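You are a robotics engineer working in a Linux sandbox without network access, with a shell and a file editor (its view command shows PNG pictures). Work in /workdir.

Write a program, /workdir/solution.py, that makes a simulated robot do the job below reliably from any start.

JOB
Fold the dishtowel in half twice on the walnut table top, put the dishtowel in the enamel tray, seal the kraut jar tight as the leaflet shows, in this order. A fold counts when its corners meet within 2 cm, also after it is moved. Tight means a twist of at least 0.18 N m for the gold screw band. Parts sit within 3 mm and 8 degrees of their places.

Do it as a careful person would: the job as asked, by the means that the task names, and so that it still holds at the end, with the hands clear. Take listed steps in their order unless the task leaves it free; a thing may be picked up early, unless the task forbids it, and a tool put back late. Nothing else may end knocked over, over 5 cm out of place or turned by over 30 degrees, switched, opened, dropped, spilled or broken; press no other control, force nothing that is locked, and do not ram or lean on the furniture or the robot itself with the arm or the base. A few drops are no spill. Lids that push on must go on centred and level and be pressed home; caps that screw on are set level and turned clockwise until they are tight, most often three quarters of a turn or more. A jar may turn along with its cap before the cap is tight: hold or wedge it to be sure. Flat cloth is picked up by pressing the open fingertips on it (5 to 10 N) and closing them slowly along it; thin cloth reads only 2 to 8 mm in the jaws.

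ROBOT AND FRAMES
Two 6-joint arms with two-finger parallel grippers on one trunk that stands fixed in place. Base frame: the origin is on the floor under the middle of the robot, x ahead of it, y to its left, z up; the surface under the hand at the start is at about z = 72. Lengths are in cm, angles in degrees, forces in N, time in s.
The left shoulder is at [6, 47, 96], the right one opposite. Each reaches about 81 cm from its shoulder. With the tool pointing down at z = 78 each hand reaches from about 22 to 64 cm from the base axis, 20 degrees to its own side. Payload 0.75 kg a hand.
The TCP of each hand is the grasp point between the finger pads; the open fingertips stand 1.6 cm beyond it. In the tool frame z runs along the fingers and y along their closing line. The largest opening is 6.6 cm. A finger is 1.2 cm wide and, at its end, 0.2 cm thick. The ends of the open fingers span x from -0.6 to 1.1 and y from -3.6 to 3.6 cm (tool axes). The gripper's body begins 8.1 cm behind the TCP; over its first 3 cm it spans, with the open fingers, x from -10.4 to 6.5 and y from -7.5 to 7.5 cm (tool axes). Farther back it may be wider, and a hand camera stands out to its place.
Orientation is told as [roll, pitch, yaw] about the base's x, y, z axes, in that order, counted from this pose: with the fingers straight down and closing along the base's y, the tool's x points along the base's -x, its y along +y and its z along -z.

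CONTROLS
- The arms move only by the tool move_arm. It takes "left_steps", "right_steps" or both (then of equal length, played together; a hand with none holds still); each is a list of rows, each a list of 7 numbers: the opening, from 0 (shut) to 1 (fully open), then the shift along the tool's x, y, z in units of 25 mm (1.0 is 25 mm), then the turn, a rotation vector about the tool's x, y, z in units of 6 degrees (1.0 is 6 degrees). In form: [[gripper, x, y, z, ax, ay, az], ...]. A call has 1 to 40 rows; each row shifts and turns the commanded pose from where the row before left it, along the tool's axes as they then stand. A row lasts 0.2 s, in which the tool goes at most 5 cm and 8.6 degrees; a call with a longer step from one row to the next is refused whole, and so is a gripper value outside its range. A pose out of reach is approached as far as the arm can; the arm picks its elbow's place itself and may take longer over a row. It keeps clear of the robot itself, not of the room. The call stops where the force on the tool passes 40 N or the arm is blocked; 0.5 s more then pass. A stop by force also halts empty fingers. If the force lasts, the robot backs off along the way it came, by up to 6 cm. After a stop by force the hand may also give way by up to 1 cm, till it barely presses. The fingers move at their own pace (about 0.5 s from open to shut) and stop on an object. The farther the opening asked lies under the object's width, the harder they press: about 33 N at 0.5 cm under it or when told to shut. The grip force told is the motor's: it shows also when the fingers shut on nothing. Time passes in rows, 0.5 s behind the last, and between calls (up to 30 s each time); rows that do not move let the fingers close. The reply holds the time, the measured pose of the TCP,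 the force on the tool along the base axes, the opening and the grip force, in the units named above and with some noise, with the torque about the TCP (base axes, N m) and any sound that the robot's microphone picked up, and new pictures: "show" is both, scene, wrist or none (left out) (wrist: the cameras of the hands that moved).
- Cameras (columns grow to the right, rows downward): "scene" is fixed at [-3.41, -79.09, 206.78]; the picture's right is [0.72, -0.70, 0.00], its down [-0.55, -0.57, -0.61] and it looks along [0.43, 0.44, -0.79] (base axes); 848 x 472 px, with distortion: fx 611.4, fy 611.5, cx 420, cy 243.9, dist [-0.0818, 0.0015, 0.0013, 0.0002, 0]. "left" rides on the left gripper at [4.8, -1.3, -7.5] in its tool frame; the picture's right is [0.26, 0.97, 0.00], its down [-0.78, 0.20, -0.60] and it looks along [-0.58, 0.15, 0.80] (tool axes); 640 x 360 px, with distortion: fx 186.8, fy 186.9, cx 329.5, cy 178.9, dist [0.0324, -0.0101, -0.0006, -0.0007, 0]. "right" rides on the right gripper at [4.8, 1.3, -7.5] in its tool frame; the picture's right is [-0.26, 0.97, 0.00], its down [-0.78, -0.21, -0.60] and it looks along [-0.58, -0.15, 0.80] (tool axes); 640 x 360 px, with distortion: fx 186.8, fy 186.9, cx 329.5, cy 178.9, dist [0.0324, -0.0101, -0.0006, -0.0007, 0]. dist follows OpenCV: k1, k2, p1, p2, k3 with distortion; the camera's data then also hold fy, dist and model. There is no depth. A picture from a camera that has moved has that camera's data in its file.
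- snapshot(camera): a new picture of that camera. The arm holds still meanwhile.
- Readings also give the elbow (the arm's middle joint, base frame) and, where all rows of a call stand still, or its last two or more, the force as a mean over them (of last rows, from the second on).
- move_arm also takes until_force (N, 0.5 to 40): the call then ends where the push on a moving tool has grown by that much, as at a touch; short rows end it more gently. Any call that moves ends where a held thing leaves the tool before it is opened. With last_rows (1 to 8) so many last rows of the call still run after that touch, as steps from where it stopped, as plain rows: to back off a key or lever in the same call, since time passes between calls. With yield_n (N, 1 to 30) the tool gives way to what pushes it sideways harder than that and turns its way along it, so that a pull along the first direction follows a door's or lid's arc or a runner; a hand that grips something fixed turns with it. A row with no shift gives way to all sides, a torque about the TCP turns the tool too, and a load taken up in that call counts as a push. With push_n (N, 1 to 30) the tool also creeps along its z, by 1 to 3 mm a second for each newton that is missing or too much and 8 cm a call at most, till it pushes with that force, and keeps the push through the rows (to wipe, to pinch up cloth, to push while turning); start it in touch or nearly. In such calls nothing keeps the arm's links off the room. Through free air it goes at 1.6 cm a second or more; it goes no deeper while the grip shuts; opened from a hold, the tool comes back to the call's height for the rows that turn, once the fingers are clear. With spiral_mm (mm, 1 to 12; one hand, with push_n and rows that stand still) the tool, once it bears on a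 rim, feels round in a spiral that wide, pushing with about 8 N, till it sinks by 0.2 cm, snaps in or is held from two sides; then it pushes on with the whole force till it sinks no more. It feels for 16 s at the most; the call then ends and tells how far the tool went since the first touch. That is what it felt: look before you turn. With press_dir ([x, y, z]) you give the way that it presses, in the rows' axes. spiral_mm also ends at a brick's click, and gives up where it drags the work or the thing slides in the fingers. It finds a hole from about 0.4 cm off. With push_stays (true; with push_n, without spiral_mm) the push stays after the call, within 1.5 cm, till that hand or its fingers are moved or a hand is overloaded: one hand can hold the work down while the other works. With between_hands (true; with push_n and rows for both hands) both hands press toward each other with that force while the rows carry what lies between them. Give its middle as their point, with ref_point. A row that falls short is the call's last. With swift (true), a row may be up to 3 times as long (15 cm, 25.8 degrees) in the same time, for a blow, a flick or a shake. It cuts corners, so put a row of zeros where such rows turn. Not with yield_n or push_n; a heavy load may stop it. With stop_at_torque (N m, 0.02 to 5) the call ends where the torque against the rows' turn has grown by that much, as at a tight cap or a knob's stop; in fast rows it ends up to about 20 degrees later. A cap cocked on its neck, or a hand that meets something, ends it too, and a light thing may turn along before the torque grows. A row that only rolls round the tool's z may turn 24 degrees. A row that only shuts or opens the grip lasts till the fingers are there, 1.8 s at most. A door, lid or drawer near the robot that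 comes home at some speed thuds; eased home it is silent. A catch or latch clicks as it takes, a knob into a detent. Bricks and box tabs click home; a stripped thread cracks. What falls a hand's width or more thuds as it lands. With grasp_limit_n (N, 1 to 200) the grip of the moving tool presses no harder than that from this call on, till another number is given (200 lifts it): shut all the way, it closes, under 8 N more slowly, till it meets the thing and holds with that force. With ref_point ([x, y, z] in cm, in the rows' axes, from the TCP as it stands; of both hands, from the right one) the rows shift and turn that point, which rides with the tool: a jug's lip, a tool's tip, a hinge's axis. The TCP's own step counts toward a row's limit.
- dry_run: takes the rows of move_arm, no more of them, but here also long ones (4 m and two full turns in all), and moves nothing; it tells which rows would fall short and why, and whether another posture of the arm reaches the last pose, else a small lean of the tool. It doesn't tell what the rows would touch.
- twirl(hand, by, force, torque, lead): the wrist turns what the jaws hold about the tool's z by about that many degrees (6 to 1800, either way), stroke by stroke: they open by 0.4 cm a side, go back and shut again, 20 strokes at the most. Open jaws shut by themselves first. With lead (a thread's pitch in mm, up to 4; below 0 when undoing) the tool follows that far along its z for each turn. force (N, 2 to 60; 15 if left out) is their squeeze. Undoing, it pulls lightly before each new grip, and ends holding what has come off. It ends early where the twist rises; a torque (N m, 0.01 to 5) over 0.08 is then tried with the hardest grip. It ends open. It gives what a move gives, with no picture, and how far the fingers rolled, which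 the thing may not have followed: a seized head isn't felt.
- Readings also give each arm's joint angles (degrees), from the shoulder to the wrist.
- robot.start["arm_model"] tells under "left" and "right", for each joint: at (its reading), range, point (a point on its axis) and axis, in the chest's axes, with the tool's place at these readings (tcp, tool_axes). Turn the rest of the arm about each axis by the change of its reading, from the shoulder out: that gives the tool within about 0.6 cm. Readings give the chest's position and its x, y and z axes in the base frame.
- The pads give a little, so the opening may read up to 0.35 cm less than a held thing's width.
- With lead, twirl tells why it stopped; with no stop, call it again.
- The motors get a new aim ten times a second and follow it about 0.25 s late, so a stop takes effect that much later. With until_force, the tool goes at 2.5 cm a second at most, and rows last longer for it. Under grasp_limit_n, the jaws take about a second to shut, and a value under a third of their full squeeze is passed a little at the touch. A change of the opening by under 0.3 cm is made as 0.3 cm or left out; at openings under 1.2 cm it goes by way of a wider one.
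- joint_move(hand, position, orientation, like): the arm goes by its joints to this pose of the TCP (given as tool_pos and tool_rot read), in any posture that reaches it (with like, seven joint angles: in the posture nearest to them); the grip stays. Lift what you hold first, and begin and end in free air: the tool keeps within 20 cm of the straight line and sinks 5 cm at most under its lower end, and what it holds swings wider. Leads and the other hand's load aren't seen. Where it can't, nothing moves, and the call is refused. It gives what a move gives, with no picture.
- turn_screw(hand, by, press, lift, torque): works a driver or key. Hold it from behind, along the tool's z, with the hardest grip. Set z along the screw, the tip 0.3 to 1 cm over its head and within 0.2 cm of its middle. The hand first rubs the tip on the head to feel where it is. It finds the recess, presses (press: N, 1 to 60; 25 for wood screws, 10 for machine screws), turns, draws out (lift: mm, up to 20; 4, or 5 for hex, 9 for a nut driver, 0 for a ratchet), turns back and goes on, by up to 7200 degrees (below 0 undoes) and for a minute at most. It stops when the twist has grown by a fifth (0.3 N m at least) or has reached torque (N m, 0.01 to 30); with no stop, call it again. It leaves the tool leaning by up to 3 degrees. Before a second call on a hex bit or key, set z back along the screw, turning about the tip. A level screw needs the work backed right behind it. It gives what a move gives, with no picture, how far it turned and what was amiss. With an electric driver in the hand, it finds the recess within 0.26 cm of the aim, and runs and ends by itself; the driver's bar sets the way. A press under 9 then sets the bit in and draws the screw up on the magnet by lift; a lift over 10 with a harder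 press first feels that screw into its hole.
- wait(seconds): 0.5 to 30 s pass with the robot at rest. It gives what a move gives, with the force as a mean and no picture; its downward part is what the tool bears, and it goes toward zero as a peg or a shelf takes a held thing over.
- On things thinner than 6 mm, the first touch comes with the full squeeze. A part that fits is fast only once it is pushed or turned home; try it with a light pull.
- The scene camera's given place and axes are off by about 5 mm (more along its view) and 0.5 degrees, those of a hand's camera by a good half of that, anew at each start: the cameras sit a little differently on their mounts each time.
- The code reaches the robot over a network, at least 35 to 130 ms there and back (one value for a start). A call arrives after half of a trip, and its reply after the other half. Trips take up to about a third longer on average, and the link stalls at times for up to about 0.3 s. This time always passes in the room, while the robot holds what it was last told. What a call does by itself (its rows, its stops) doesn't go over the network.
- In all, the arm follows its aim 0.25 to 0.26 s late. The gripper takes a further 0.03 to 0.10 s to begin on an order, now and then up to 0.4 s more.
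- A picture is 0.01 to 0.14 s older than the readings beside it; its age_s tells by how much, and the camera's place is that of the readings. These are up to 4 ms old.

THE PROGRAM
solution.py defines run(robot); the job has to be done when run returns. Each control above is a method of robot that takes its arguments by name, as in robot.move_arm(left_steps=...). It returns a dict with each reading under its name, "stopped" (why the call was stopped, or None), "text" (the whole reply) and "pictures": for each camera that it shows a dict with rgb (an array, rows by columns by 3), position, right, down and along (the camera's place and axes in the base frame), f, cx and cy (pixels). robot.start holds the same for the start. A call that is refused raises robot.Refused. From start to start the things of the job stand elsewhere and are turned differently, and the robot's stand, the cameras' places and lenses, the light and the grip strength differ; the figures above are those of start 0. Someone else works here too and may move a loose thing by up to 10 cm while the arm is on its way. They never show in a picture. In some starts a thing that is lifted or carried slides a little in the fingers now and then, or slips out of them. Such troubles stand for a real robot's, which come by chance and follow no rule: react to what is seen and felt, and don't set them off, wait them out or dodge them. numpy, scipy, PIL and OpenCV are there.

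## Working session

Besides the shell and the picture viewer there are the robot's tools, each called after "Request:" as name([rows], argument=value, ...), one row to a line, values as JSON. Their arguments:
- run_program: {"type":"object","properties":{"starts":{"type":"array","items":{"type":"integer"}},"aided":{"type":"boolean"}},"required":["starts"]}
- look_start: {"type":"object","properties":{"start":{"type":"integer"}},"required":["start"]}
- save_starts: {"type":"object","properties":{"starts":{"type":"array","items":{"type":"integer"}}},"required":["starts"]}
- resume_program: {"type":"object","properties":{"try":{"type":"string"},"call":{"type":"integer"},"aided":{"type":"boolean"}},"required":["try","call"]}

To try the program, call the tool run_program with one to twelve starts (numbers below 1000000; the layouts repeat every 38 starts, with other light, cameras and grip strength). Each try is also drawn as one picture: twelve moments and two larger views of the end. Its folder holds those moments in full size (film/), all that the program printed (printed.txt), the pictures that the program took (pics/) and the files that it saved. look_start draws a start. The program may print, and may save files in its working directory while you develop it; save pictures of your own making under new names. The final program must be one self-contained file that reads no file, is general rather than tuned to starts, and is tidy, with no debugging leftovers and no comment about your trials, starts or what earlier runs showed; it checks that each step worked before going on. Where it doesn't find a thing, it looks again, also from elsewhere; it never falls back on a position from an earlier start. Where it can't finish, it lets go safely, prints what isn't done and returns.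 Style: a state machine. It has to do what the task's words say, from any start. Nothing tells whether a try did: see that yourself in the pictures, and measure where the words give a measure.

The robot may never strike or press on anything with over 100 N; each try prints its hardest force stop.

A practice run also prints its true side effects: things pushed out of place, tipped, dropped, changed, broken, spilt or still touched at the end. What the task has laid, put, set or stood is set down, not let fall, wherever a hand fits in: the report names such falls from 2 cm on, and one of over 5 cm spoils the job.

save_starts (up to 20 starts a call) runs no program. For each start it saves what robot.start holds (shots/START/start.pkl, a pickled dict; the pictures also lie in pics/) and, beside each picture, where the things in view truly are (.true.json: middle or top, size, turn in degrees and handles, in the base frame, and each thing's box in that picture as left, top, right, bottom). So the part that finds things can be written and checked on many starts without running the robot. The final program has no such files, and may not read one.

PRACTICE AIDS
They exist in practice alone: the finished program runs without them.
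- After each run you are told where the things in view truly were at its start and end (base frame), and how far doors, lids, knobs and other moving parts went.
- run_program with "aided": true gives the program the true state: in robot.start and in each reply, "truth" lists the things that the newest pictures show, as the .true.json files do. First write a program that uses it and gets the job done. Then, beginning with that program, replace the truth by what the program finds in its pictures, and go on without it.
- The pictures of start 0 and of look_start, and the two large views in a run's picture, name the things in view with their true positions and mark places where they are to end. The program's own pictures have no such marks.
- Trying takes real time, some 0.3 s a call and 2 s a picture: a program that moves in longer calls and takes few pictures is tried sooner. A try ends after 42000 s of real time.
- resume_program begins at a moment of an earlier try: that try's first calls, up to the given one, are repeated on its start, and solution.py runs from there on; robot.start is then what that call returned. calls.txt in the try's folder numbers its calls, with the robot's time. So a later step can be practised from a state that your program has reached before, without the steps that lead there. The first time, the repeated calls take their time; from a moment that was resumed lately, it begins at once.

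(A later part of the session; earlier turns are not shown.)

```bash
cd /workdir; cat src/h_towel.py
```

```text
# ---------------------------------------------------------------- the towel

LENGTH, WIDTH = 40.2, 29.8      # of the open towel
BREADTH = 14.5                  # of the strip that the first fold makes
PINCH = 5.0                     # from the ends of the first crease to the hands that hold it
DEPTH = 2.4                     # how far a finger reaches under an edge
INSET = 5.5                     # from the corners to where the strip's end is held
HEM = WIDTH / 2 - 4             # from the open towel's middle line to where it is pulled by
SCOOP = 2.6                     # how far a finger reaches under the second crease
TRAIL = 33.5                    # from the hand that drags the strip to its other end
SLIDE_ROLL, LAND_ROLL, SCOOP_ROLL = 46, 35, 42
ROUND_THE_CORNER = ((12.1, 2.2, 5), (11.7, 2, 30), (11.1, 1.8, 55), (10.3, 1.8, 75), (9.3, 1.8, 87))
LONGER, HIGH, OVER, BACK, SKEW_COST = 0.75, 6, 3.0, 0.8, 0.6


def level(v):
    return np.asarray(v, float) * (1, 1, 0)


def above(point, height):
    return at_height(point, TABLE + height)


def tip_way(point, heading, roll=0.0, tilt=0.0, opening=0.0):
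    """The pose, and the opening, at which the lower fingertip is at a point."""
    axes = tool_axes(heading, 0, roll) @ turn(-Y * tilt)
    tip = axes @ (0, -np.sign(roll) * opening / 2, FINGER) - UP * max(0.6 * axes[2, 0], -1.1 * axes[2, 0])
    return point - tip, axes, opening


def lower_tip(arm):
    """Where the lower fingertip of a hand is that is rolled over to its left."""
    position, axes = arm.pose
    return position + axes @ (0, -arm.width / 2, FINGER)


def eased(arm, way):
    """A pose turned about its fingertips as little as brings it within reach."""
    tip = way[0] + FINGER * way[1][:, 2]
    for lean in range(0, 31, 3):
        axes = turn(np.cross(unit(level(tip - arm.shoulder)), UP) * lean) @ way[1]
        if arm.stretch(tip - FINGER * axes[:, 2], axes) > 3.2:
            break
    return tip - FINGER * axes[:, 2], axes, *way[2:]


def pressing(way, force):
    return *way, -UP * force


def edge_points(views, start, end, reach, height):
    """Points of the towel's outline near a stretch that has the towel on its left."""
    steps = np.arange(-reach - 0.6, reach + 0.6, 0.1)
    points = np.linspace(above(start, height), above(end, height), 30)[:, None] + steps[:, None] * unit(np.cross(end - start, UP))
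    towel, seen = from_above(views, points, "towel")
    signs = (2 * towel - 1) * (seen > 0.02)
    last = np.clip(np.cumsum(signs, 1).argmax(1), 5, len(steps) - 7)
    around = np.take_along_axis(signs, last[:, None] + np.arange(-5, 7), 1)
    return level(points[np.arange(len(points)), last][(around[:, :6].mean(1) > 0.4) & (around[:, 6:].mean(1) < -0.4)])


def towel_edge(views, start, end, reach=3.0, height=0.2):
    """Point and direction of the straight line that most of those points lie on."""
    points = edge_points(views, start, end, reach, height)
    if len(points) < 7:
        raise Trouble("an edge of the towel is not where it should be")
    a, b = points[np.array(np.triu_indices(len(points), 3))]
    misses = np.abs(np.sum((points - a[:, None]) * unit(np.cross(b - a, UP))[:, None], -1))
    points = points[misses[np.minimum(misses, 0.4).sum(1).argmin()] < 0.4]
    along = np.linalg.svd(points - points.mean(0))[2][0]
    return points.mean(0), unit(along) * np.sign(along @ (end - start))


def crossing(first, second):
    return first[0] + first[1] * np.cross(second[0] - first[0], second[1])[2] / np.cross(first[1], second[1])[2]


class Patch:
    """A rectangle on the table. Its length runs along its heading; the towel's open edge is on its left."""

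    def __init__(self, middle, heading, length, breadth):
        self.middle, self.heading, self.length, self.breadth = level(middle), heading, length, breadth
        self.along, self.across = toward(heading), toward(heading + 90)

    def at(self, along, across=0.0):
        return self.middle + along * self.along + across * self.across

    def corners(self):
        return [self.at(a * self.length / 2, b * self.breadth / 2) for a, b in ((-1, -1), (1, -1), (1, 1), (-1, 1))]

    def points(self):
        spread = grid((-0.5, -0.5), (0.51, 0.51), 1 / 12, 0).reshape(-1, 3) * (self.length, self.breadth, 0)
        return above(self.middle, 0.7) + spread @ turn(UP * self.heading).T

    def sides(self):
        corners = self.corners()
        return [(0.92 * a + 0.08 * b, 0.08 * a + 0.92 * b) for a, b in zip(corners, np.roll(corners, -1, 0))]

    def fitted(self, views, heights):
        """The rectangle nearest to the towel's outline, whose sides lie at these heights."""
        edges = [towel_edge(views, *side, 3, height) for side, height in zip(self.sides(), heights)]
        a, b, c, d = (crossing(edges[k - 1], edges[k]) for k in range(4))
        along = unit(b - a + c - d)
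        return Patch((a + b + c + d) / 4, bearing(along), norm(b - a + c - d) / 2, np.cross(along, d - a + c - b)[2] / 2)

    def placed(self, views):
        """The same rectangle, shifted and turned onto the towel's outline."""
        patch, sides = self, [edge_points(views, *side, 3, 0.2) for side in self.sides()]
        points, side = np.vstack(sides), np.repeat(range(4), [len(side) for side in sides])
        lengthwise, sign = side % 2 == 0, np.array([-1, 1, 1, -1])[side]
        for scale in (3, 2, 1, 0.6, 0.4, 0.4):
            along, across = (points - patch.middle) @ patch.along, (points - patch.middle) @ patch.across
            misses = np.where(lengthwise, across - sign * self.breadth / 2, along - sign * self.length / 2)
            rows = np.c_[~lengthwise, lengthwise, lengthwise * np.radians(along)]
            weighted = rows.T / (1 + (misses / scale) ** 2)
            change = np.linalg.solve(weighted @ rows + 0.01 * np.eye(3), weighted @ misses)
            patch = Patch(patch.at(*change[:2]), patch.heading + change[2], self.length, self.breadth)
        if np.bincount(side[np.abs(misses) < 0.8], minlength=4).min() < 5:
            raise Trouble("the towel is not where it was")
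        return patch


class Folder:
    """Folds the towel twice and lays it in the tray.

    Both hands pinch up the towel's middle line and lay the doubled sheet down as a strip. The right
    hand slides a finger round to the strip's end and turns that end over onto the other. It then
    takes the packet by the second crease and draws it over the tray's rim.
    """

    def __init__(self, handler):
        self.handler, self.rig, self.scene = handler, handler.rig, handler.scene
        self.left, self.right = self.rig.arms
        self.patch = None                           # the towel, strip or packet, as it lies
        self.near = self.strip = self.laid = None   # where the towel, the strip and the packet are to lie
        self.tipped = {}                            # the tilts of the hands on the first crease
        self.inset = INSET

    def clearance(self, patch, overhang=1.5):
        """How far a patch is from the nearest thing, or from hanging over the table's edge."""
        points = patch.points()
        self.scene.forget_hand()
        return min(self.scene.gaps(points).min(), points[:, 0].min() - self.scene.near_edge + overhang)

    def fits(self, arm, way):
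        return arm.stretch(*way[:2]) > 3 and self.scene.room(way[:2], way[2]) >= 0 and arm.reaches(*way[:2])

    def rolled_way(self, point, heading, roll, opening=0.0):
        """As tip_way for the right hand, with as much of the roll as its reach and the tray allow."""
        ways = [tip_way(point, heading, roll * share, 0, opening) for share in np.linspace(1, 0.05, 20)]
        body = hand_points(round(opening, 1))[0]
        body = body[body[:, 2] < -1]
        for way in ways:
            if self.right.stretch(*way[:2]) > 4.2 and self.scene.boxes["tray"].distance(body @ way[1].T + way[0]).min() > 0.4:
                return way
        return eased(self.right, ways[-1])

    def least_tilt(self, arm, point, heading, opening):
        """How far a hand has to be tipped, for reach and room, with both fingertips at a point; or None."""
        for tilt in (*range(0, 44, 3), -4, -8):
            way = tip_way(above(point, 0.3), heading, 0, tilt, opening)
            if arm.stretch(*way[:2]) > 3.6 and self.fits(arm, way):
                return tilt
        return None

    def look_down(self, arm, spot, distance=24, steep=10, heading=None):
        return self.handler.look_at(arm, above(spot, 0), distance, steep, bearing(spot - arm.shoulder) if heading is None else heading)

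    def find(self, views):
        middle, axes, contrast = find_rectangle(views, "towel", (WIDTH, LENGTH), TABLE, ((14, -50), (82, 45)))
        if contrast < 0.5:
            raise Trouble("the towel is not to be seen lying open")
        self.patch = Patch(middle, bearing(axes[:, 1]), LENGTH, WIDTH).placed(views).placed(views)

    # Planning the folds

    def holds(self, patch, offset=0.0):
        """For each hand its point on a line along the patch, and its heading."""
        return {arm: (patch.at(side * (LENGTH / 2 - PINCH), offset), patch.heading - 90 - 90 * side)
                for arm, side in ((self.left, 1), (self.right, -1))}

    def tilts(self, patch, offset=0.0, opening=6.0):
        """How each hand has to be tipped to stand on a line along the patch; or None."""
        self.scene.forget_hand()
        tilts = {arm: self.least_tilt(arm, *hold, opening) for arm, hold in self.holds(patch, offset).items()}
        return None if None in tilts.values() else tilts

    def pinch_place(self):
        """Where the towel is best pulled to, for both hands to stand upright on its middle line; or None."""
        start, options = self.patch, []
        for back, aside in itertools.product(range(0, 15, 2), range(-6, 7, 2)):
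            goal, way = (Patch(start.middle + share * np.array([-back, aside, 0]), start.heading, LENGTH, WIDTH) for share in (1, 0.5))
            if abs(aside) <= back and (not back or (self.clearance(goal, 3) > 0.3 and self.clearance(way, 3) > 0)):
                if (tilts := self.tilts(goal)) and (not back or (self.tilts(start, HEM, 3) and self.tilts(goal, HEM, 3))):
                    options.append((max(map(abs, tilts.values())) + 3 * bool(back) + 0.2 * (back + abs(aside)), goal))
                    if options[0][0] == 0:
                        break
        return min(options, key=lambda option: option[0], default=(0, None))[1]

    def landing_roll(self, end, heading):
        """How far the right hand can roll over where it lays one end of the strip on the other."""
        ways = {roll: tip_way(above(end - DEPTH * toward(heading), 1.0), heading - 90, -roll) for roll in range(LAND_ROLL, 0, -3)}
        return next((roll for roll, way in ways.items() if self.right.stretch(*way[:2]) > 4.2), -20)

    def second_place(self, strip):
        """Cost and place for the strip's left end during the second fold: near the right hand, off the tray."""
        options = []
        for drag in range(2, 26, 2):
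            end = strip.at(LENGTH / 2 - drag)
            gap = self.scene.boxes["tray"].distance(Patch(end - 20 * strip.along, strip.heading, 1, BREADTH).points()).min()
            if gap < 1:
                break
            options.append((LAND_ROLL - self.landing_roll(end, strip.heading) + 6 * (gap < 6) + 0.1 * drag, end))
        return min(options, key=lambda option: option[0], default=(99, None))

    def strip_place(self, towel):
        """Where the first fold is best laid; or None."""
        options = []
        for x, y, heading in itertools.product(np.arange(31, 50, 1.5), np.arange(-7, 7.1, 1), (82, 90, 98)):
            strip = Patch((x, towel.middle[1] + y, 0), heading, LENGTH + 1.4, BREADTH + 1)
            if (gap := self.clearance(strip)) > 0.4:
                cost = 8 * max(2.5 - gap, 0) + 0.4 * abs(x - 35.5) + 0.5 * abs(y) + 0.2 * abs(heading - 90)
                options.append((cost + self.second_place(strip)[0], Patch(strip.middle, heading, LENGTH, BREADTH)))
        for _, strip in sorted(options, key=lambda option: option[0]):
            ends = [tip_way(above(strip.at(1.8 - LENGTH / 2, BREADTH / 2 - inset), 0.4), strip.heading - 90, 33, 0, opening)
                    for inset, opening in ((INSET, 0), (INSET, JAWS), (BREADTH - 5, JAWS))]
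            if all(self.fits(self.right, way) for way in ends):
                return strip
        return None

    def plan(self):
        """Choose the places for the first fold. Returns whether there is room for it."""
        self.near = self.pinch_place()
        self.strip = self.near and self.strip_place(self.near)
        if self.strip: log('plan', (self.near.middle - self.patch.middle)[:2], list(self.tilts(self.near).values()), self.strip.middle[:2], self.strip.heading, round(self.clearance(self.strip), 1), round(self.second_place(self.strip)[0])) #DEV
        return bool(self.strip)

    # The first fold

    def draw_near(self):
        """Pull the towel by its near edge to where it is to be pinched."""
        if norm(self.near.middle - self.patch.middle) < 1:
            return
        first, last = ({arm: [eased(arm, tip_way(above(point, height), heading, 0, self.tilts(patch, HEM, 3)[arm], 3)) for height in (7, 0.3)]
                        for arm, (point, heading) in self.holds(patch, HEM).items()} for patch in (self.patch, self.near))
        for arm in self.rig.arms:
            self.handler.travel(arm, first[arm][0][:2], 3)
        self.rig.move({arm: [first[arm][1], pressing(first[arm][1], 6), pressing(last[arm][1], 6), last[arm][1], last[arm][0]]
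                       for arm in self.rig.arms}, speed=6, free=False)
        self.patch = self.near

    def pinch(self):
        """Pinch up the towel's middle line near both its ends."""
        rig, self.tipped = self.rig, self.tilts(self.patch)

        def way(arm, height, opening=6.0):
            point, heading = self.holds(self.patch, 0.2)[arm]
            return eased(arm, tip_way(above(point, height), heading, 0, self.tipped[arm], opening))

        self.patch = self.patch.placed([self.handler.travel(arm, way(arm, 14)[:2], 6.0, look=True) for arm in rig.arms])
        self.tipped = self.tilts(self.patch) or self.tipped
        note(self, 'flat') #DEV
        rig.move({arm: [way(arm, 6), way(arm, 3)] for arm in rig.arms}, still=1)
        rig.settle(rig.arms, 0.2, 2)
        empty = rig.arms
        for force in (13, 18, 22):
            rig.move({arm: [way(arm, 0.2), pressing(way(arm, 0.2), force)] for arm in empty}, speed=5, free=False, still=1, may_stop=True)
            rig.grip(empty, 4.5, 3, 1.5, 0, 0, grasp_limit_n=200)
            if rig.stopped:
                rig.grip(empty, 0, 0)
            rig.move({arm: [way(arm, 0.2, 0), way(arm, 1.4, 0)] for arm in empty}, speed=6, free=False, still=1, may_stop=True)
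            empty = [arm for arm in rig.arms if arm.width < 0.1]
            if not empty:
                return
            rig.grip(empty, 6.0, 6.0)
        raise Trouble("the towel does not come up in the fingers")

    def crease_ways(self, middle, heading, height, roll=0.0):
        """For both hands the pose that holds the first crease over a line."""
        line = Patch(middle, heading, 0, 0)
        return {arm: eased(arm, tip_way(above(point + 0.35 * unit(point - line.middle), height), facing,
                                        roll * np.sign(arm.shoulder[1]), self.tipped[arm]))
                for arm, (point, facing) in self.holds(line).items()}

    def move_both(self, stages, **options):
        self.rig.move({arm: [stage[arm] for stage in stages] for arm in self.rig.arms}, free=False, **options)
        if min(arm.width for arm in self.rig.arms) < 0.1:
            raise Trouble("the towel has slipped out")

    def lay_strip(self):
        """Lift the pinched line till the sheet hangs doubled, and lay the sheet down away from the robot."""
        start, strip, hang = self.patch, self.strip, WIDTH / 2 - 2
        way, turning = strip.at(0, BREADTH / 2 + 3.6) - start.middle, strip.heading - start.heading
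        self.move_both([self.crease_ways(start.middle, start.heading, height) for height in (4, hang / 2, hang + 2)], speed=9)
        self.move_both([self.crease_ways(start.middle + way * share, start.heading + turning * share, hang + height, -10 * share)
                        for share, height in ((0.2, 4), (0.7, 4), (1, 2))], speed=10, still=3)
        self.move_both([self.crease_ways(strip.at(0, BREADTH / 2 - inset), strip.heading, height, roll) for inset, height, roll
                        in ((-3.6, hang + 1.2, -10), (-0.6, hang - 1.8, -10), (3.4, hang - 4.5, 0), (11.3, 3, 0), (13.3, 0.8, 0))], speed=8)
        self.patch = strip
        note(self, 'laid') #DEV

    # The second fold

    def under_way(self, inset, depth, swung, opening=JAWS, height=0.4):
        """The right hand with a finger under the strip, this far from its open edge and from its right end."""
        point = self.patch.at(depth - LENGTH / 2, BREADTH / 2 - inset)
        return self.rolled_way(above(point, height), self.patch.heading - swung, SLIDE_ROLL, opening)

    def corner_inset(self):
        """How far the strip's corner is to the side of the lower fingertip."""
        view, offsets = self.rig.look(self.right), grid((-6, 0), (6, 10), 0.1, 0)
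        towel, seen = from_above([view], above(lower_tip(self.right), 1.5) + offsets @ turn(UP * self.patch.heading).T, "towel")
        cloth = offsets[ndimage.binary_opening((towel > 0.5) & (seen > 0.02), iterations=3)]
        if len(cloth) < 400:
            raise Trouble("the strip's end is not at the fingers")
        log('corner', cloth[np.argmax(cloth @ (-0.8, 1, 0))][:2]) #DEV
        return cloth[np.argmax(cloth @ (-0.8, 1, 0)), 1]

    def get_under(self):
        """Open the right hand on the first crease so that one finger stays under it."""
        self.rig.move({self.right: [self.under_way(13.3, PINCH - 0.35, 0, 0)]}, speed=8, free=False)
        self.rig.move({self.right: [self.under_way(13.3, PINCH - 0.35, 0)]}, speed=3, free=False, still=2, may_stop=True)
        log('roll', round(angle(self.right.goal[1][:, 2], -UP))) #DEV

    def get_under_again(self):
        self.handler.travel(self.right, self.under_way(17, PINCH, 0, height=3)[:2], JAWS)
        self.rig.move({self.right: [self.under_way(inset, PINCH, 0, height=0.3) for inset in (17, 13)]}, speed=4, free=False, may_stop=True)

    def take_end(self):
        """Work the finger that is under the crease round to the strip's end, and grip there."""
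        rig, left, right, inset = self.rig, self.left, self.right, INSET
        rig.move({right: [self.under_way(*ROUND_THE_CORNER[0])]}, speed=5, free=False)
        rig.move({right: [self.under_way(*step) for step in ROUND_THE_CORNER[1:]]}, speed=7, free=False)
        rig.move({right: [self.under_way(inset + 1, 1.8, 90), self.under_way(inset, DEPTH, 90)]}, speed=5, free=False)
        while (seen := self.corner_inset()) > 5.4 and inset > 1.5:
            inset -= seen - 4.5
            rig.move({right: [self.under_way(inset, DEPTH, 90)]}, speed=4, free=False, still=1)
        corner = lower_tip(right) + self.patch.across * (seen - 0.2)
        note(self, 'slid') #DEV
        rig.move({right: [self.under_way(inset, DEPTH, 90, JAWS * share) for share in (0.66, 0.33, 0)]},
                 speed=3, free=False, still=3, may_stop=True)
        if rig.stopped:
            rig.grip([right], 0, 0)
        if right.width < 0.15:
            raise Trouble("the strip's end is not in the fingers")
        self.inset = (corner - lower_tip(right)) @ self.patch.across
        rig.grip([left], 1.5, 3)
        rig.move({left: [raised(left.goal, 1.5), eased(left, raised(left.goal, 4)), eased(left, (*raised(left.goal, 8), JAWS))]}, speed=10)
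        note(self, 'gripped') #DEV

    def left_end(self, end):
        """The corner at the strip's left end, as the left hand's camera finds it near a point."""
        along, across = self.patch.along, self.patch.across
        corner = end + across * BREADTH / 2
        for distance, steep in ((22, 30), (28, 15)):
            views = [self.look_down(self.left, end - 2 * along + 3 * across, distance, steep, -70)]
            with contextlib.suppress(Trouble):
                return crossing(towel_edge(views, corner - 1.5 * along, corner - 13 * along, 4),
                                towel_edge(views, corner - 12 * across, corner - 1.5 * across, 5))
        raise Trouble("the strip's left end is not to be seen")

    def turn_over(self):
        """Drag the strip toward the right hand, then lay the held end on the other."""
        rig, arm, strip = self.rig, self.right, self.patch
        start, end = level(arm.goal[0] + FINGER * arm.goal[1][:, 2]), self.second_place(strip)[1]
        far = start + strip.along * ((end - start) @ strip.along - TRAIL)
        rig.move({arm: [tip_way(above(point, height), strip.heading - 90, roll) for point, height, roll
                        in ((start + 2 * strip.along, 6, 30), ((start + far) / 2 + 2 * strip.along, 12, 28), (far, 15, 25))]}, speed=10)
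        corner = self.left_end(end)
        note(self, 'dragged'); true_left(self, corner, strip.heading) #DEV
        self.handler.park(self.left)
        target = corner - (0.65 - LONGER + DEPTH) * strip.along - (self.inset + 0.4) * strip.across
        heading = bearing(target - far)
        along, flap = toward(heading), LENGTH / 2 - DEPTH - 1
        log('landing', target, heading, self.landing_roll(target + DEPTH * along, heading)) #DEV

        def way(share):
            point = above(target - along * flap * (1 - share), 1.0 + (flap - 0.6) * (1 - share ** 1.2) ** (1 / 1.2))
            return self.rolled_way(point, heading - 90, -min(LAND_ROLL, 75 * share))

        rig.move({arm: [tip_way(above(target - along * (flap + 7), flap + 0.8), heading - 90, 15)] + [way(share) for share in (0, 0.15, 0.3, 0.45)]},
                 speed=9)
        rig.move({arm: [way(share) for share in (0.6, 0.75, 0.87, 0.95, 1)]}, speed=7, free=False, still=1)
        note(self, 'landed', rig.look(arm)) #DEV
        if arm.width < 0.1:
            raise Trouble("the strip's end has slipped out")
        rig.move({arm: [self.rolled_way(above(target + along * out, height), heading - 90, -LAND_ROLL * share, opening)
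                        for out, height, share, opening in ((0, 1, 1, 1.2), (0, 1, 1, 2.5), (DEPTH + 0.7, 1.2, 1, 2.5), (DEPTH + 1, 7, 0.5, JAWS))]},
                 speed=5, free=False)
        self.patch = Patch(corner - 10 * along - toward(heading + 90) * BREADTH / 2, heading, LENGTH / 2, BREADTH)

    def find_packet(self, floor=0.0):
        """Measure the packet, near where it should be."""
        packet, views = self.patch, []
        for distance, spin in ((22, 0), (28, 45)):
            views.append(self.look_down(self.right, packet.at(-3, 2), distance, 10, bearing(packet.middle - self.right.shoulder) + spin))
            note(self, 'packet') #DEV
            if spin:
                middle, axes, _ = find_rectangle(views, "towel", (LENGTH / 2, BREADTH), TABLE + 0.6, (packet.middle - 30, packet.middle + 30))
                packet = Patch(middle, packet.heading + wrap(bearing(axes[:, 0]) - packet.heading, 180), LENGTH / 2, BREADTH)
            with contextlib.suppress(Trouble):
                self.patch = packet.fitted(views, np.add((1, 0.3, 0.3, 1.2), floor))
                note(self, 'fitted') #DEV
                return self.patch
        raise Trouble("the folded towel is not to be seen")

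    # Into the tray

    def scoop_way(self, packet, depth, height=0.3, opening=6.0):
        """The right hand with a finger this far under the second crease."""
        return self.rolled_way(above(packet.at(depth - packet.length / 2), height), packet.heading - 90, SCOOP_ROLL, opening)

    def shove_tilt(self, packet):
        return self.least_tilt(self.right, packet.at(-2), packet.heading - 90, 5.0)

    def tray_way(self, along, height, roll, opening=0.0, skew=0.0):
        """The right hand on the line of the packet's place in the tray, counted from where it lays the crease."""
        point = self.laid.at(SCOOP - self.laid.length / 2 + along)
        return self.rolled_way(above(point, height), self.laid.heading + skew - 90, roll, opening)

    def plan_entry(self):
        """A place beside the tray from which the packet can be drawn in, and its place in the tray."""
        tray, packet, options = self.scene.boxes["tray"], self.patch, []
        side, trail = bearing(tray.axes[:, 1] * np.sign(tray.axes[1, 1])), packet.length / 2 - SCOOP
        self.scene.forget_hand()
        for (swung, aside), skew in itertools.product(((0, 0), (0, 1.5), (0, 3), (70, 0), (80, 0), (90, 0)), (0, 10, 20, 30, 40)):
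            laid = Patch(tray.middle + aside * toward(side + 90) + 2 * bool(swung) * toward(side + swung), side + swung, packet.length, BREADTH)
            heading = laid.heading + skew * np.sign(90 - laid.heading)
            for away in range(26, 38):
                stage = Patch(laid.at(away - trail) + trail * toward(heading), heading, packet.length, packet.breadth)
                start = tip_way(above(stage.at(-2.8 - stage.length / 2), 0.3), heading - 90, SCOOP_ROLL - 6, 0, 6.0)
                if (gap := self.clearance(stage, 2)) > 0.5 and self.scene.room(start[:2], 6.0) >= 0:
                    cost = norm(stage.middle - packet.middle) + 0.2 * abs(heading - packet.heading) + SKEW_COST * skew
                    options.append((cost + 3 * max(3 - gap, 0) + (aside - 1.5) ** 2 / 2, stage, laid))
                    break
        for _, stage, laid in sorted(options, key=lambda option: option[0]):
            if self.fits(self.right, self.scoop_way(stage, SCOOP)) and self.shove_tilt(stage) in range(-8, 30):
                return stage, laid
        raise Trouble("there is no room for the packet beside the tray")

    def shove(self, goal):
        """Press on the packet and slide it to another place."""
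        rig, arm, packet = self.rig, self.right, self.patch
        tilt = max(self.shove_tilt(patch) or 0 for patch in (packet, goal))
        first, last = ([eased(arm, tip_way(above(patch.at(-2), height), patch.heading - 90, 0, tilt, 5.0)) for height in (7, 0.5)]
                       for patch in (packet, goal))
        log('shove', (goal.middle - packet.middle)[:2].round(), round(goal.heading - packet.heading), tilt) #DEV
        self.handler.travel(arm, first[0][:2], 5.0)
        rig.move({arm: [first[1], pressing(first[1], 7), pressing(last[1], 7), last[1], last[0]]}, speed=6, free=False)
        self.patch = goal

    def bring_beside_tray(self):
        stage, self.laid = self.plan_entry()
        for _ in range(3):
            if norm(stage.middle - self.patch.middle) + 0.2 * abs(stage.heading - self.patch.heading) < 2:
                break
            self.shove(stage)
            self.find_packet()

    def scoop(self):
        rig, arm, packet = self.rig, self.right, self.patch
        self.handler.travel(arm, self.scoop_way(packet, -1.8, 3)[:2], 6.0)
        rig.move({arm: [self.scoop_way(packet, -1.8)]}, speed=4, still=1)
        rig.settle([arm], 0.1, 3)
        rig.move({arm: [self.scoop_way(packet, SCOOP)]}, speed=4, free=False, still=1, may_stop=True)
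        rig.move({arm: [self.scoop_way(packet, SCOOP, 0.4, opening) for opening in (4.8, 3.6, 2.4, 1.2, 0)]},
                 speed=2, free=False, still=3, may_stop=True)
        if rig.stopped:
            rig.grip([arm], 0, 0)
        note(self, 'taken', rig.look(arm)) #DEV
        if arm.width < 0.2:
            raise Trouble("the packet is not in the fingers")

    def drag_in(self):
        """Draw the packet by its crease over the tray's rim until its corners are down, and let go."""
        rig, arm, packet, laid = self.rig, self.right, self.patch, self.laid
        away, skew = (packet.at(-packet.length / 2) - laid.at(-laid.length / 2)) @ laid.along, packet.heading - laid.heading
        log('tray', round(laid.heading), round(away), round(skew), round(angle(arm.goal[1][:, 2], -UP))) #DEV
        rig.move({arm: [self.scoop_way(packet, SCOOP, 3, 0)]
                  + [self.tray_way(along, HIGH, 35, 0, skew * np.exp((along - away) / 10)) for along in np.linspace(away - 2, 8.4, 4)]},
                 speed=6, free=False)
        note(self, 'hanging') #DEV
        rig.move({arm: [self.tray_way(*step) for step in ((0, 4.5, 30), (-OVER, 4.2, 25))]}, speed=6, free=False)
        note(self, 'over') #DEV
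        rig.move({arm: [self.tray_way(*step) for step in ((-BACK - 0.7, 3, 18), (-BACK, 1.8, 12))]}, speed=5, free=False, still=1)
        self.patch = laid
        rig.move({arm: [self.tray_way(*step) for step in
                        ((-BACK, 1.8, 12, 1.5), (-BACK, 1.8, 12, 3.5), (-BACK - 1.3, 3.5, 25, 3.5), (-BACK - 3, 5, 25, 3.5), (-BACK - 3, 9, 10, JAWS))]},
                 speed=6, free=False)

    def in_tray(self):
        tray = self.scene.boxes["tray"]
        return bool(np.all(np.abs((self.patch.points() - tray.middle) @ tray.axes)[:, :2] < tray.half[:2] + 2.5))
```

```bash
cd /workdir; cat src/f_hand.py src/i_job.py
```

```text
# ---------------------------------------------------------------- handling the round things

GRIPS = {       # radius, the stretch of the body's height that the fingertips may take, and the force
    "jar": (2.55, 10.2, 11.2, 200), "weight": (0.475, 0.95, 2.0, 20), "gasket": (2.55, 0.13, 0.4, 14),
    "lid": (1.19, 1.1, 2.0, 20), "band": (2.88, 0.8, 1.5, 200), "bung": (1.1, 1.15, 1.6, 12),
    "chamber": (1.6, 2.0, 3.6, 16), "bell": (0.95, 2.2, 2.7, 10), "cap": (1.9, 0.4, 1.2, 14),
}
OVERVIEW = ((33, 18), (31, 36), (35, 53), (52, 53), (66, 47), (49, 35), (64, 28), (50, 16))
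FARTHER = ((50, -4), (34, -4))


def grip_opening(name):
    return min(2 * GRIPS[name][0] + 1.4, JAWS)


def nominal_load(name, slant):
    """A body in the frame of a tool that grips it at this angle to its axis."""
    _, low, high, _ = GRIPS[name]
    axis = UP @ tool_axes(0, slant)
    height = (low + high) / 2 + ((high - low) / 2 - 0.62 * abs(axis[0])) * axis[2]
    beyond = (UP - axis * axis[2]) * 0.55 / max(abs(axis[0]), 0.5)
    return Body(name, FINGER * UP - beyond - axis * height, axis)


def bringing(load, target, axes):
    """The tool pose, turned as little as can be from these axes, that has its load at a target."""
    axes = swing(axes @ load.axis, target.axis) @ axes
    return target.foot - axes @ load.foot, axes


class Handler:
    """Moves the hands among the things, and the round things with the left hand."""

    def __init__(self, rig, scene):
        self.rig, self.scene, self.arm = rig, scene, rig.left
        self.load = None        # the body in the left hand, in the tool's frame

    def load_of(self, arm):
        return self.load if arm is self.arm else None

    def plan_for(self, arm):
        self.scene.mind_hand(next(other for other in self.rig.arms if other is not arm).goal)

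    def hopping(self, way, margins, openings, load):
        """The poses of a way, raised where they would have less room than the margins."""
        lifts, steps = np.zeros(len(way)), np.arange(len(way))
        for k in steps:
            while lifts[k] < 20:
                lack = margins[k] - min(self.scene.room(raised(way[k], lifts[k]), width, load=load) for width in openings)
                if lack <= 0:
                    break
                lifts[k] += max(lack, 0.5)
        lifts = np.max(lifts - 2.0 * np.maximum(np.abs(steps - steps[:, None]) - 1, 0), 1)
        return [raised(step, lift) for step, lift in zip(way, lifts)]

    def travel(self, arm, pose, opening=None, look=False):
        """Take a hand to a pose, over whatever is in the way."""
        self.plan_for(arm)
        start, opening = arm.goal, arm.opening if opening is None else opening
        load = self.load_of(arm)
        count = int(max(norm(pose[0] - start[0]) / 2.7, arm.turn_to(pose) / 6.4)) + 1
        way, arm.goal = [start] + arm.path(pose, count), start
        if not all(arm.reaches(*step) for step in way[1:-1] if arm.stretch(*step) > 3):
            way[1:-1] = map(arm.true_pose, np.linspace(arm.joints_for(*start, arm.q), arm.joints_for(*pose), count + 1)[1:-1])
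            log('by joints') #DEV
        margins = [min(1.5, *(norm(p[:2] - end[:2]) / 2 + norm(turn_of(axes.T @ r)) / 12 - 0.3 for end, axes in (start, pose)))
                   for p, r in way]
        way = self.hopping(way, margins, [arm.width] if load else [arm.width, opening], load)
        for position, axes in way[1:-1]:
            position -= unit(at_height(position - arm.shoulder, 0)) * max(0, 3 - arm.stretch(position, axes))
        way = way[int(way[0][0][2] == start[0][2]):] + [pose] * int(way[-1][0][2] > pose[0][2] + 0.01)
        plans = {arm: [(*step, opening) for step in way]}
        return self.rig.move_and_look(plans, speed=20)[0] if look else self.rig.move(plans, speed=20, still=1)

    def park(self, arm):
        side = np.sign(arm.shoulder[1])
        self.travel(arm, (np.array([33, 30 * side, 95.0]), tool_axes(-45 * side, 10)), None if self.load_of(arm) else JAWS)

    def viewpoint(self, arm, spot, distance, steep, heading):
        """A pose that sees a spot, as near as can be to this angle from the vertical and this heading."""
        self.plan_for(arm)
        sight = unit((1.8, 0, FINGER) - arm.mount[0])
        options = itertools.product(range(-180, 180, 15), range(-45, 46, 15), (0, 4, 8))
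        for spin, lean, more in sorted(options, key=lambda o: abs(o[0]) / 4 + abs(o[1]) + 4 * o[2]):
            axes = tool_axes(heading + spin, steep + lean - angle(sight, UP))
            pose = spot - axes @ (arm.mount[0] + sight * (distance + more)), axes
            if arm.stretch(*pose) > 4 and self.scene.room(pose, JAWS, load=self.load_of(arm)) > 1.5 and arm.reaches(*pose):
                return pose
        raise Trouble("there is no way to look at " + str(spot.round()))

    def look_at(self, arm, *sight):
        return self.travel(arm, self.viewpoint(arm, *sight), None if self.load_of(arm) else JAWS, look=True)

    def overview(self, spots=OVERVIEW):
        return [self.look_at(self.arm, np.array([x, y, TABLE]), 27, 5, 100 if x > 45 and y > 5 else 60 * (y > 5)) for x, y in spots]

    def look_for(self, name, distance, span):
        """Search two views of the place where a body was. Returns whether it is within the span of there."""
        spot, poses = self.scene.bodies[name].middle, []
        for spin in (60, -15):
            with contextlib.suppress(Trouble):
                poses.append(self.viewpoint(self.arm, spot, distance, 22, bearing(spot - self.arm.shoulder) + spin))
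        views = [self.travel(self.arm, pose, JAWS, look=True) for pose in poses]
        return bool(views) and self.scene.search(name, views, (spot - span, spot + span), SURE)

    def inspect(self, name):
        """Look at a body from close by, and search for it if it is not where it was."""
        bodies = self.scene.bodies
        for attempt in range(2):
            if last := bodies.get(name):
                if self.look_for(name, 16, 8) or self.look_for(name, 25, 20):
                    if norm(bodies[name].middle - last.middle) > 3:
                        self.look_for(name, 16, 8)
                    return bodies[name]
                del bodies[name]
            if attempt or not self.scene.search(name, self.overview(OVERVIEW + FARTHER), WHOLE_AREA):
                raise Trouble(f"the {name} is not to be found")

    def strain(self, load, pose):
        """By how much the arm is too straight: there its friction reads as a force that stops it."""
        return max(0, (11 if load.name == "jar" else 5.5) - self.arm.stretch(*pose))

    def best_pose(self, load, target, heading, without=(), least_room=0.0):
        """A roomy and reachable tool pose that has a load at a target, near a heading; or None."""
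        self.plan_for(self.arm)
        frame = turn(UP * bearing(target.axis)) @ turn(Y * target.lean)
        opening, options = grip_opening(load.name), []
        for spin in range(0, 360, 12):
            pose = bringing(load, target, frame @ tool_axes(spin) @ swing(load.axis, -UP))
            if angle(pose[1][:, 2], -UP) < 62 and abs(pose[1][2, 1]) < 0.3 and self.arm.stretch(*pose) > 2.5:
                room = min(self.scene.room(raised(pose, lift), opening, (load.name, *without)) for lift in (0, 4))
                cost = abs(wrap(bearing(np.cross(pose[1][:, 1], UP)) - heading)) / 90 - 3 * min(room, 0.6)
                cost += self.strain(load, pose) / 4
                options += [(cost, pose)] * bool(room > least_room)
        return next((pose for _, pose in sorted(options, key=lambda option: option[0])
                     if self.arm.reaches(*pose) and self.arm.reaches(*raised(pose, 4))), None)

    def grasps(self, body, limit=180, without=("peg",), least_room=0.0):
        """Ways to pick a body up, as pairs of the load that it makes and the tool's pose; the best first."""
        found = []
        for slant in sorted({*range(-180, 181, 10), *range(-45, 46, 10)}):
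            if abs(slant) <= limit and abs(abs(slant) - body.lean) <= 50:
                load = nominal_load(body.name, slant)
                if pose := self.best_pose(load, body, bearing(body.middle - self.arm.shoulder) + 30, without, least_room):
                    found.append((abs(slant) + 7 * self.strain(load, pose), load, pose))
        return [grasp[1:] for grasp in sorted(found, key=lambda grasp: grasp[0])]

    def pick(self, load, pose):
        """Pick a body up and hold it just clear of where it was."""
        rig, arm, name = self.rig, self.arm, load.name
        body, (radius, _, _, force) = self.scene.bodies[name], GRIPS[name]
        hover = body.hull()[:, 2].max() + 1.2 - (pose[0] + FINGER * pose[1][:, 2])[2]
        view = self.travel(arm, raised(pose, hover), grip_opening(name), look=True)
        others, slack = self.scene.others(), (1, 1, 0.08) + ((1, 1, 5) if 12 < body.lean < 168 else (0.1, 0.1, 0.1))
        body = body.aligned([view], others, 0.8).fitted([view], others, slack)
        log('low look', describe(body)) #DEV
        if body.merit < (0.15 if name == "jar" else 0.35):
            raise Trouble(f"the {name} is no longer there")
        pose = bringing(load, body, pose[1])
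        rig.move({arm: [raised(pose, hover - 0.6)]}, speed=6, still=1)
        rig.settle([arm], 0.15, 2)
        rig.move({arm: [pose]}, speed=5, still=1)
        rig.settle([arm], 0.08, 3)
        load = body.seen_from(arm.pose)
        log('at grasp', round(arm.error(), 2), load.foot, arm.force) #DEV
        rig.grip([arm], 0, 0, grasp_limit_n=force)
        log('gripped', arm.width) #DEV
        if not radius < arm.width < 2 * radius + 0.3:
            self.release(name)
            raise Trouble(f"the {name} is not in the fingers")
        self.load = load.moved(-Y * load.middle[1])
        del self.scene.bodies[name]

    def holds(self):
        if self.rig.stopped:        # a stop halts the fingers too
            self.rig.grip([self.arm], 0, 0)
        return self.arm.width > GRIPS[self.load.name][0]

    def held(self):
        return self.load.carried(self.arm.pose)

    def measure_load(self, views, base=()):
        """Fit the load to the views; it may have slid in the fingers."""
        name, frame, others = self.load.name, self.arm.pose[1], self.scene.others()
        fit = self.held().fitted(views, others, (0.1, 0.1, 0.1, 0.5, 1.5, 0.5), (3, 2, 2, 1.5, 1.5), frame)
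        if fit.merit < 0.75:
            guesses = [self.held().moved(0, turn(frame[:, 1] * lean)).aligned(views, others, 1.0, frame[:, [0, 2, 1]])
                       for lean in (0, -6, 6)]
            slid = max(guesses, key=lambda guess: guess.merit).fitted(views, others, (0.5, 0.1, 0.5, 1, 3, 1), frame=frame)
            fit = slid if slid.merit > fit.merit + 0.06 + 0.01 * angle(slid.axis, fit.axis) else fit
        self.load = fit.seen_from(self.arm.pose)
        log('load', self.load.foot, self.load.axis, 'merit', round(fit.merit, 2), 'w', self.arm.width, describe(fit)) #DEV
        if not self.holds():
            raise Trouble(f"the {name} has slipped out")

    def release(self, name, gap=1.2):
        """Open the fingers and draw the hand up."""
        opening = min(max(self.arm.width, 2 * GRIPS[name][0]) + gap, JAWS)
        if self.load:
            self.scene.bodies[name], self.load = self.held(), None
        self.rig.grip([self.arm], opening, opening)
        self.rig.move({self.arm: [raised(self.arm.pose, 1.0)]}, speed=4, free=False)
        self.rig.move({self.arm: [raised(self.arm.goal, 3.5)]}, speed=8, still=1)

    def free_spots(self, body, avoid):
        """Places on the table within easy reach and away from a point, the best first."""
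        spots = grid((max(self.scene.near_edge + 5, 28), 12), (58, 46), 2.0, TABLE + 0.5).reshape(-1, 3)
        gaps, reach = self.scene.gaps(spots, (body.name,)), norm((spots - self.arm.shoulder)[:, :2])
        cost = 0.05 * norm(spots - body.middle) + np.maximum(7 - gaps, 0) + 0.3 * np.maximum(np.abs(reach - 42) - 7, 0)
        cost += 0.6 * np.maximum(16 - norm(spots - avoid), 0)
        return spots[np.argsort(cost)[:9:3]]

    def relay(self, body, avoid):
        """Put a body down at a handier place away from a point, as upright as can be had."""
        grasps, spots = self.grasps(body) or self.grasps(body, least_room=-0.5), self.free_spots(body, avoid)
        leans = (0, 90) if body.lean < 120 else (90, 100)
        for lean, (load, pose), spot, spin in itertools.product(leans, grasps, spots, (0, 180, 90, -90)):
            heading = bearing(spot - self.arm.shoulder)
            target = Body(body.name, spot, turn(np.cross(UP, toward(heading + spin)) * lean) @ UP).resting(TABLE)
            if (lean or not spin) and abs(angle(load.axis, -UP) - lean) < 51 and (down := self.best_pose(load, target, heading)):
                self.pick(load, pose)
                return self.put_down(target, down[1])
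        raise Trouble(f"there is no way to move the {body.name}")

    def lift(self):
        self.measure_load(self.rig.move_and_look({self.arm: [raised(self.arm.goal, 1.8)]}, speed=5))

    def put_down(self, target, axes):
        self.lift()
        self.measure_load([self.travel(self.arm, raised(bringing(self.load, target, axes), 1.5), look=True)])
        pose = bringing(self.load, target, axes)
        self.rig.move({self.arm: [raised(pose, 0.3)]}, speed=5, still=1)
        self.rig.settle([self.arm], 0.1, 2)
        self.rig.move({self.arm: [(*raised(pose, -0.1), None, -UP)]}, speed=3, free=False, still=1)
        self.release(target.name)

    def set_aside(self):
        """Put down what is in the left hand, or give it up if it has slipped out."""
        if not self.load:
            return
        body, jar = self.held(), self.scene.bodies.get("jar")
        if self.holds() and body.name == "jar":
            self.rig.move({self.arm: [raised(self.arm.pose, TABLE - body.bottom())]}, speed=2, free=False, still=2, may_stop=True)
        elif self.holds() and not (jar and norm((body.foot - jar.foot)[:2]) < 1):
            return self.put_down(Body(body.name, self.free_spots(body, body.foot)[0], body.axis).resting(TABLE), self.arm.goal[1])
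        self.release(body.name)
        self.scene.bodies[body.name] = body.resting(TABLE)

    def jar_route(self):
        """Points along a way among the things to a place where both hands can work at the jar."""
        jar = self.scene.bodies["jar"]
        points = grid((self.scene.near_edge + 6, -8), (78, 50), 1.0, TABLE + 1.2)
        index, points = np.arange(points[..., 0].size).reshape(points.shape[:2]), points.reshape(-1, 3)
        gaps = self.scene.gaps(points, ("jar",)) - jar.radius
        reach = norm((points - self.arm.shoulder)[:, :2])
        toll = np.interp(gaps, (0.3, 0.7, 2), (40, 6, 1)) + np.interp(reach, (58, 70, 74), (0, 2, 200))
        a, b = np.hstack([[index[:-1, 1:-1].ravel(), np.roll(index, (-i, -j), (0, 1))[:-1, 1:-1].ravel()]
                          for i, j in ((0, 1), (1, 0), (1, 1), (1, -1))])
        graph = sparse.csr_matrix(((toll[a] + toll[b]) / 2 * norm(points[a] - points[b]), (a, b)), (len(points),) * 2)
        way, previous = sparse.csgraph.dijkstra(graph, False, norm(points - jar.foot).argmin(), True)
        cost = (0.03 * way + np.maximum(reach - 49, 0) ** 2 / 4 + np.maximum(8 - gaps, 0) ** 2 / 3 + 0.3 * np.maximum(points[:, 0] - 46, 0)
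                + 0.5 * np.maximum(norm((points - self.rig.right.shoulder)[:, :2]) - 72, 0))
        route = [cost.argmin()]
        while previous[route[0]] >= 0:
            route.insert(0, previous[route[0]])
        return ndimage.uniform_filter1d(np.vstack([jar.foot, points[route]]), 3, 0, mode="nearest")

    def move_jar(self):
        rig, arm, jar = self.rig, self.arm, self.inspect("jar")
        route = self.jar_route()
        for name in PARTS:
            if name in self.scene.bodies and norm((self.scene.bodies[name].middle - route[-1])[:2]) < 11 and name != "gasket":
                self.relay(self.inspect(name), route[-1])
        route = self.jar_route()
        log('route', route[0], route[-1], len(route)) #DEV
        for load, pose in self.grasps(jar, 50):
            way = [bringing(load, Body("jar", at_height(point, jar.foot[2])), pose[1]) for point in route[::-2][::-1]]
            if all(arm.reaches(*raised(step, 4)) and self.scene.room(step, JAWS, ("jar",)) > 0.5 for step in way):
                break
        else:
            raise Trouble("there is no way to move the jar")
        self.pick(load, pose)
        down = at_height(way[-1][0], arm.goal[0][2]), arm.goal[1]
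        way = [(at_height(position, down[0][2] + 0.7), down[1]) for position, _ in [arm.goal] + way]
        way = [(*step, None, 6 * UP) for step in self.hopping(way, [0.4] * len(way), [arm.width], self.load)]
        log('jar lifts', max(w[0][2] for w in way) - down[0][2]) #DEV
        rig.move({arm: way[:1]}, speed=3, free=False, still=1)
        log('jar up', arm.pose[0] - arm.goal[0]) #DEV
        rig.move({arm: way[1:]}, speed=9, free=False, still=1)
        log('jar there', arm.pose[0] - arm.goal[0], arm.width, arm.force) #DEV
        rig.move({arm: [(*down, None, -UP)]}, speed=2, free=False, still=2)
        self.release("jar")


# ---------------------------------------------------------------- the state machine

TASKS = ["fold the dishtowel once", "fold it a second time", "lay it in the tray", "seal the jar"]
MOST_TROUBLES = 5       # for one state of the towel's work, or for one part of the jar


class Job:
    """Each state is a method that returns the next state. A state that meets trouble is followed by its remedy."""

    def __init__(self, robot):
        self.rig, self.scene = Rig(robot), Scene()
        self.handler = Handler(self.rig, self.scene)
        self.folder, self.sealer = Folder(self.handler), Sealer(self.handler)
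        self.views, self.undone, self.afresh, self.troubles = [], list(TASKS), False, collections.Counter()
        self.remedies = {
            self.survey: self.survey, self.find_parts: self.find_parts,
            self.find_towel: self.look_for_towel, self.look_for_towel: self.look_for_towel,
            self.make_room: self.drop_and_make_room, self.drop_and_make_room: self.drop_and_make_room,
            self.fold_once: self.look_for_towel, self.take_end: self.take_end_again, self.take_end_again: self.take_end_again,
            self.check_packet: self.check_packet, self.stage_packet: self.check_packet, self.lay_in_tray: self.check_packet,
            self.check_tray: self.check_tray, self.place_jar: self.place_jar, self.locate_jar: self.locate_jar,
            self.fetch: self.regain_part, self.line_up: self.regain_part, self.insert: self.regain_part,
            self.regain_part: self.regain_part, self.screw: self.leave_band, self.finish: self.redo_part,
            self.withdraw: self.withdraw,
        }

    @property
    def step(self):
        return len(self.undone), len(self.sealer.stack)

    def run(self):
        state = self.survey
        while state:
            log('STATE', state.__name__) #DEV
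            try:
                state = state()
            except (Trouble, np.linalg.LinAlgError, self.rig.robot.Refused) as trouble:
                print(f"{state.__name__}: {trouble}")
                log('TROUBLE', state.__name__, trouble) #DEV
                self.troubles[self.step] += 1
                if state == self.give_up:
                    break
                state = self.remedies.get(state, self.give_up) if self.troubles[self.step] <= MOST_TROUBLES else self.give_up
                state = on_trouble(self, state) #DEV
        print("Not done: " + "; ".join(self.undone) if self.undone else "The job is done.")

    def done(self, task):
        self.undone = [other for other in self.undone if other != TASKS[task]]

    def free_hand(self, arm):
        """Open a hand that is at the towel, and raise it."""
        self.rig.grip([arm], JAWS, JAWS)
        if arm.pose[0][2] < TABLE + 12:
            self.rig.move({arm: [eased(arm, raised(arm.pose, 8))]}, speed=8, free=False, may_stop=True)

    # Looking round

    def survey(self):
        self.views += survey(self.rig)
        features = calibrate(self.rig.arms, self.views)
        for arm in self.rig.arms:
            balance_white(arm, self.views)
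            arm.goal = arm.pose
        self.scene.near_edge = find_near_edge(self.views)
        self.scene.boxes |= find_leaflet(features)
        self.scene.add_tray(self.views)
        return self.find_parts

    def find_parts(self):
        self.handler.park(self.rig.right)
        views = self.handler.overview()
        for name in SHAPES:
            if not self.scene.search(name, views):
                self.scene.search(name, views + self.views)
            log(describe(self.scene.bodies[name]) if name in self.scene.bodies else 'MISSING ' + name) #DEV
        self.scene.add_board(views)
        if "jar" not in self.scene.bodies:
            raise Trouble("the jar is not to be seen")
        return self.find_towel

    def find_towel(self):
        self.folder.find(self.views)
        return self.make_room

    def look_for_towel(self):
        self.views = []
        for arm in self.rig.arms:
            self.free_hand(arm)
        for arm, side in zip(self.rig.arms, (1, -1)):
            self.views += [self.folder.look_down(arm, np.array([x, 12 * side, 0]), 28) for x in (36, 54)]
            self.handler.park(arm)
        return self.find_towel

    # The towel

    def make_room(self):
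        """Move the nearest part away for as long as one is on the towel or the folding has no room."""
        towel, bodies = self.folder.patch, self.scene.bodies
        area = Box(above(towel.middle, 0), (LENGTH, WIDTH, 0), turn(UP * towel.heading))
        gap, name = min((area.distance(bodies[name].hull()).min(), name) for name in PARTS if name in bodies)
        if gap > (1.0 if self.troubles[self.step] < 2 else 0.05) and self.folder.plan():
            return self.fold_once
        if gap > 7:
            raise Trouble("there is no room to fold the towel")
        log('clearing', name, round(gap, 1)) #DEV
        self.handler.park(self.rig.right)
        self.scene.boxes["towel"] = Box(area.middle - 8 * X, (LENGTH + 4, WIDTH + 20, 0), area.axes)
        try:
            self.handler.relay(self.handler.inspect(name), self.handler.jar_route()[-1])
        finally:
            del self.scene.boxes["towel"]
        return self.make_room

    def drop_and_make_room(self):
        self.handler.set_aside()
        return self.make_room

    def fold_once(self):
        self.folder.draw_near()
        self.folder.pinch()
        self.folder.lay_strip()
        self.done(0)
        return self.take_end

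    def take_end(self):
        self.folder.get_under()
        self.folder.take_end()
        return self.fold_again

    def take_end_again(self):
        self.free_hand(self.rig.right)
        self.folder.get_under_again()
        self.folder.take_end()
        return self.fold_again

    def fold_again(self):
        self.folder.turn_over()
        return self.check_packet

    def check_packet(self):
        if self.rig.right.opening < JAWS or self.rig.right.pose[0][2] < TABLE + 5:
            self.free_hand(self.rig.right)
        packet = self.folder.find_packet()
        if abs(packet.length - LENGTH / 2) < 2.5 and abs(packet.breadth - BREADTH) < 2.5:
            self.done(1)
        return self.check_tray if self.folder.in_tray() else self.stage_packet

    def stage_packet(self):
        self.folder.bring_beside_tray()
        return self.lay_in_tray

    def lay_in_tray(self):
        self.folder.scoop()
        self.folder.drag_in()
        return self.check_tray

    def check_tray(self):
        self.folder.find_packet(0.4)
        if self.folder.in_tray():
            self.done(2)
        self.handler.park(self.rig.right)
        return self.place_jar

    # The jar

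    def place_jar(self):
        self.handler.set_aside()
        self.handler.move_jar()
        return self.locate_jar

    def locate_jar(self):
        self.sealer.locate()
        return self.fetch

    def fetch(self):
        self.afresh = False
        self.sealer.fetch()
        return self.line_up

    def line_up(self):
        self.sealer.line_up(self.afresh)
        return self.insert

    def insert(self):
        self.sealer.insert()
        if self.sealer.part == "band":
            return self.screw
        self.sealer.let_go()
        return self.finish

    def regain_part(self):
        """Lift the part for a new try, or find out where it has gone."""
        if self.handler.load and self.handler.holds():
            self.sealer.back_off()
            self.afresh = True
            return self.line_up
        self.handler.set_aside()
        return self.fetch if self.sealer.part in self.scene.bodies else self.finish

    def screw(self):
        return self.finish if self.sealer.screw() else self.screw

    def leave_band(self):
        if self.handler.load:
            self.sealer.let_go()
        return self.screw

    def finish(self):
        self.sealer.finish()
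        if len(self.sealer.stack) < len(SHAPES):
            return self.fetch
        self.done(3)
        return self.withdraw

    def redo_part(self):
        """Go on screwing a band that is on the jar; take any other part anew."""
        return self.screw if self.sealer.part == "band" and "band" in self.scene.bodies else self.fetch

    # The end

    def withdraw(self):
        for arm in self.rig.arms:
            self.handler.park(arm)

    def give_up(self):
        with contextlib.suppress(Trouble):
            self.handler.set_aside()
        for arm in self.rig.arms:
            self.free_hand(arm)


def run(robot):
    Job(robot).run()
```

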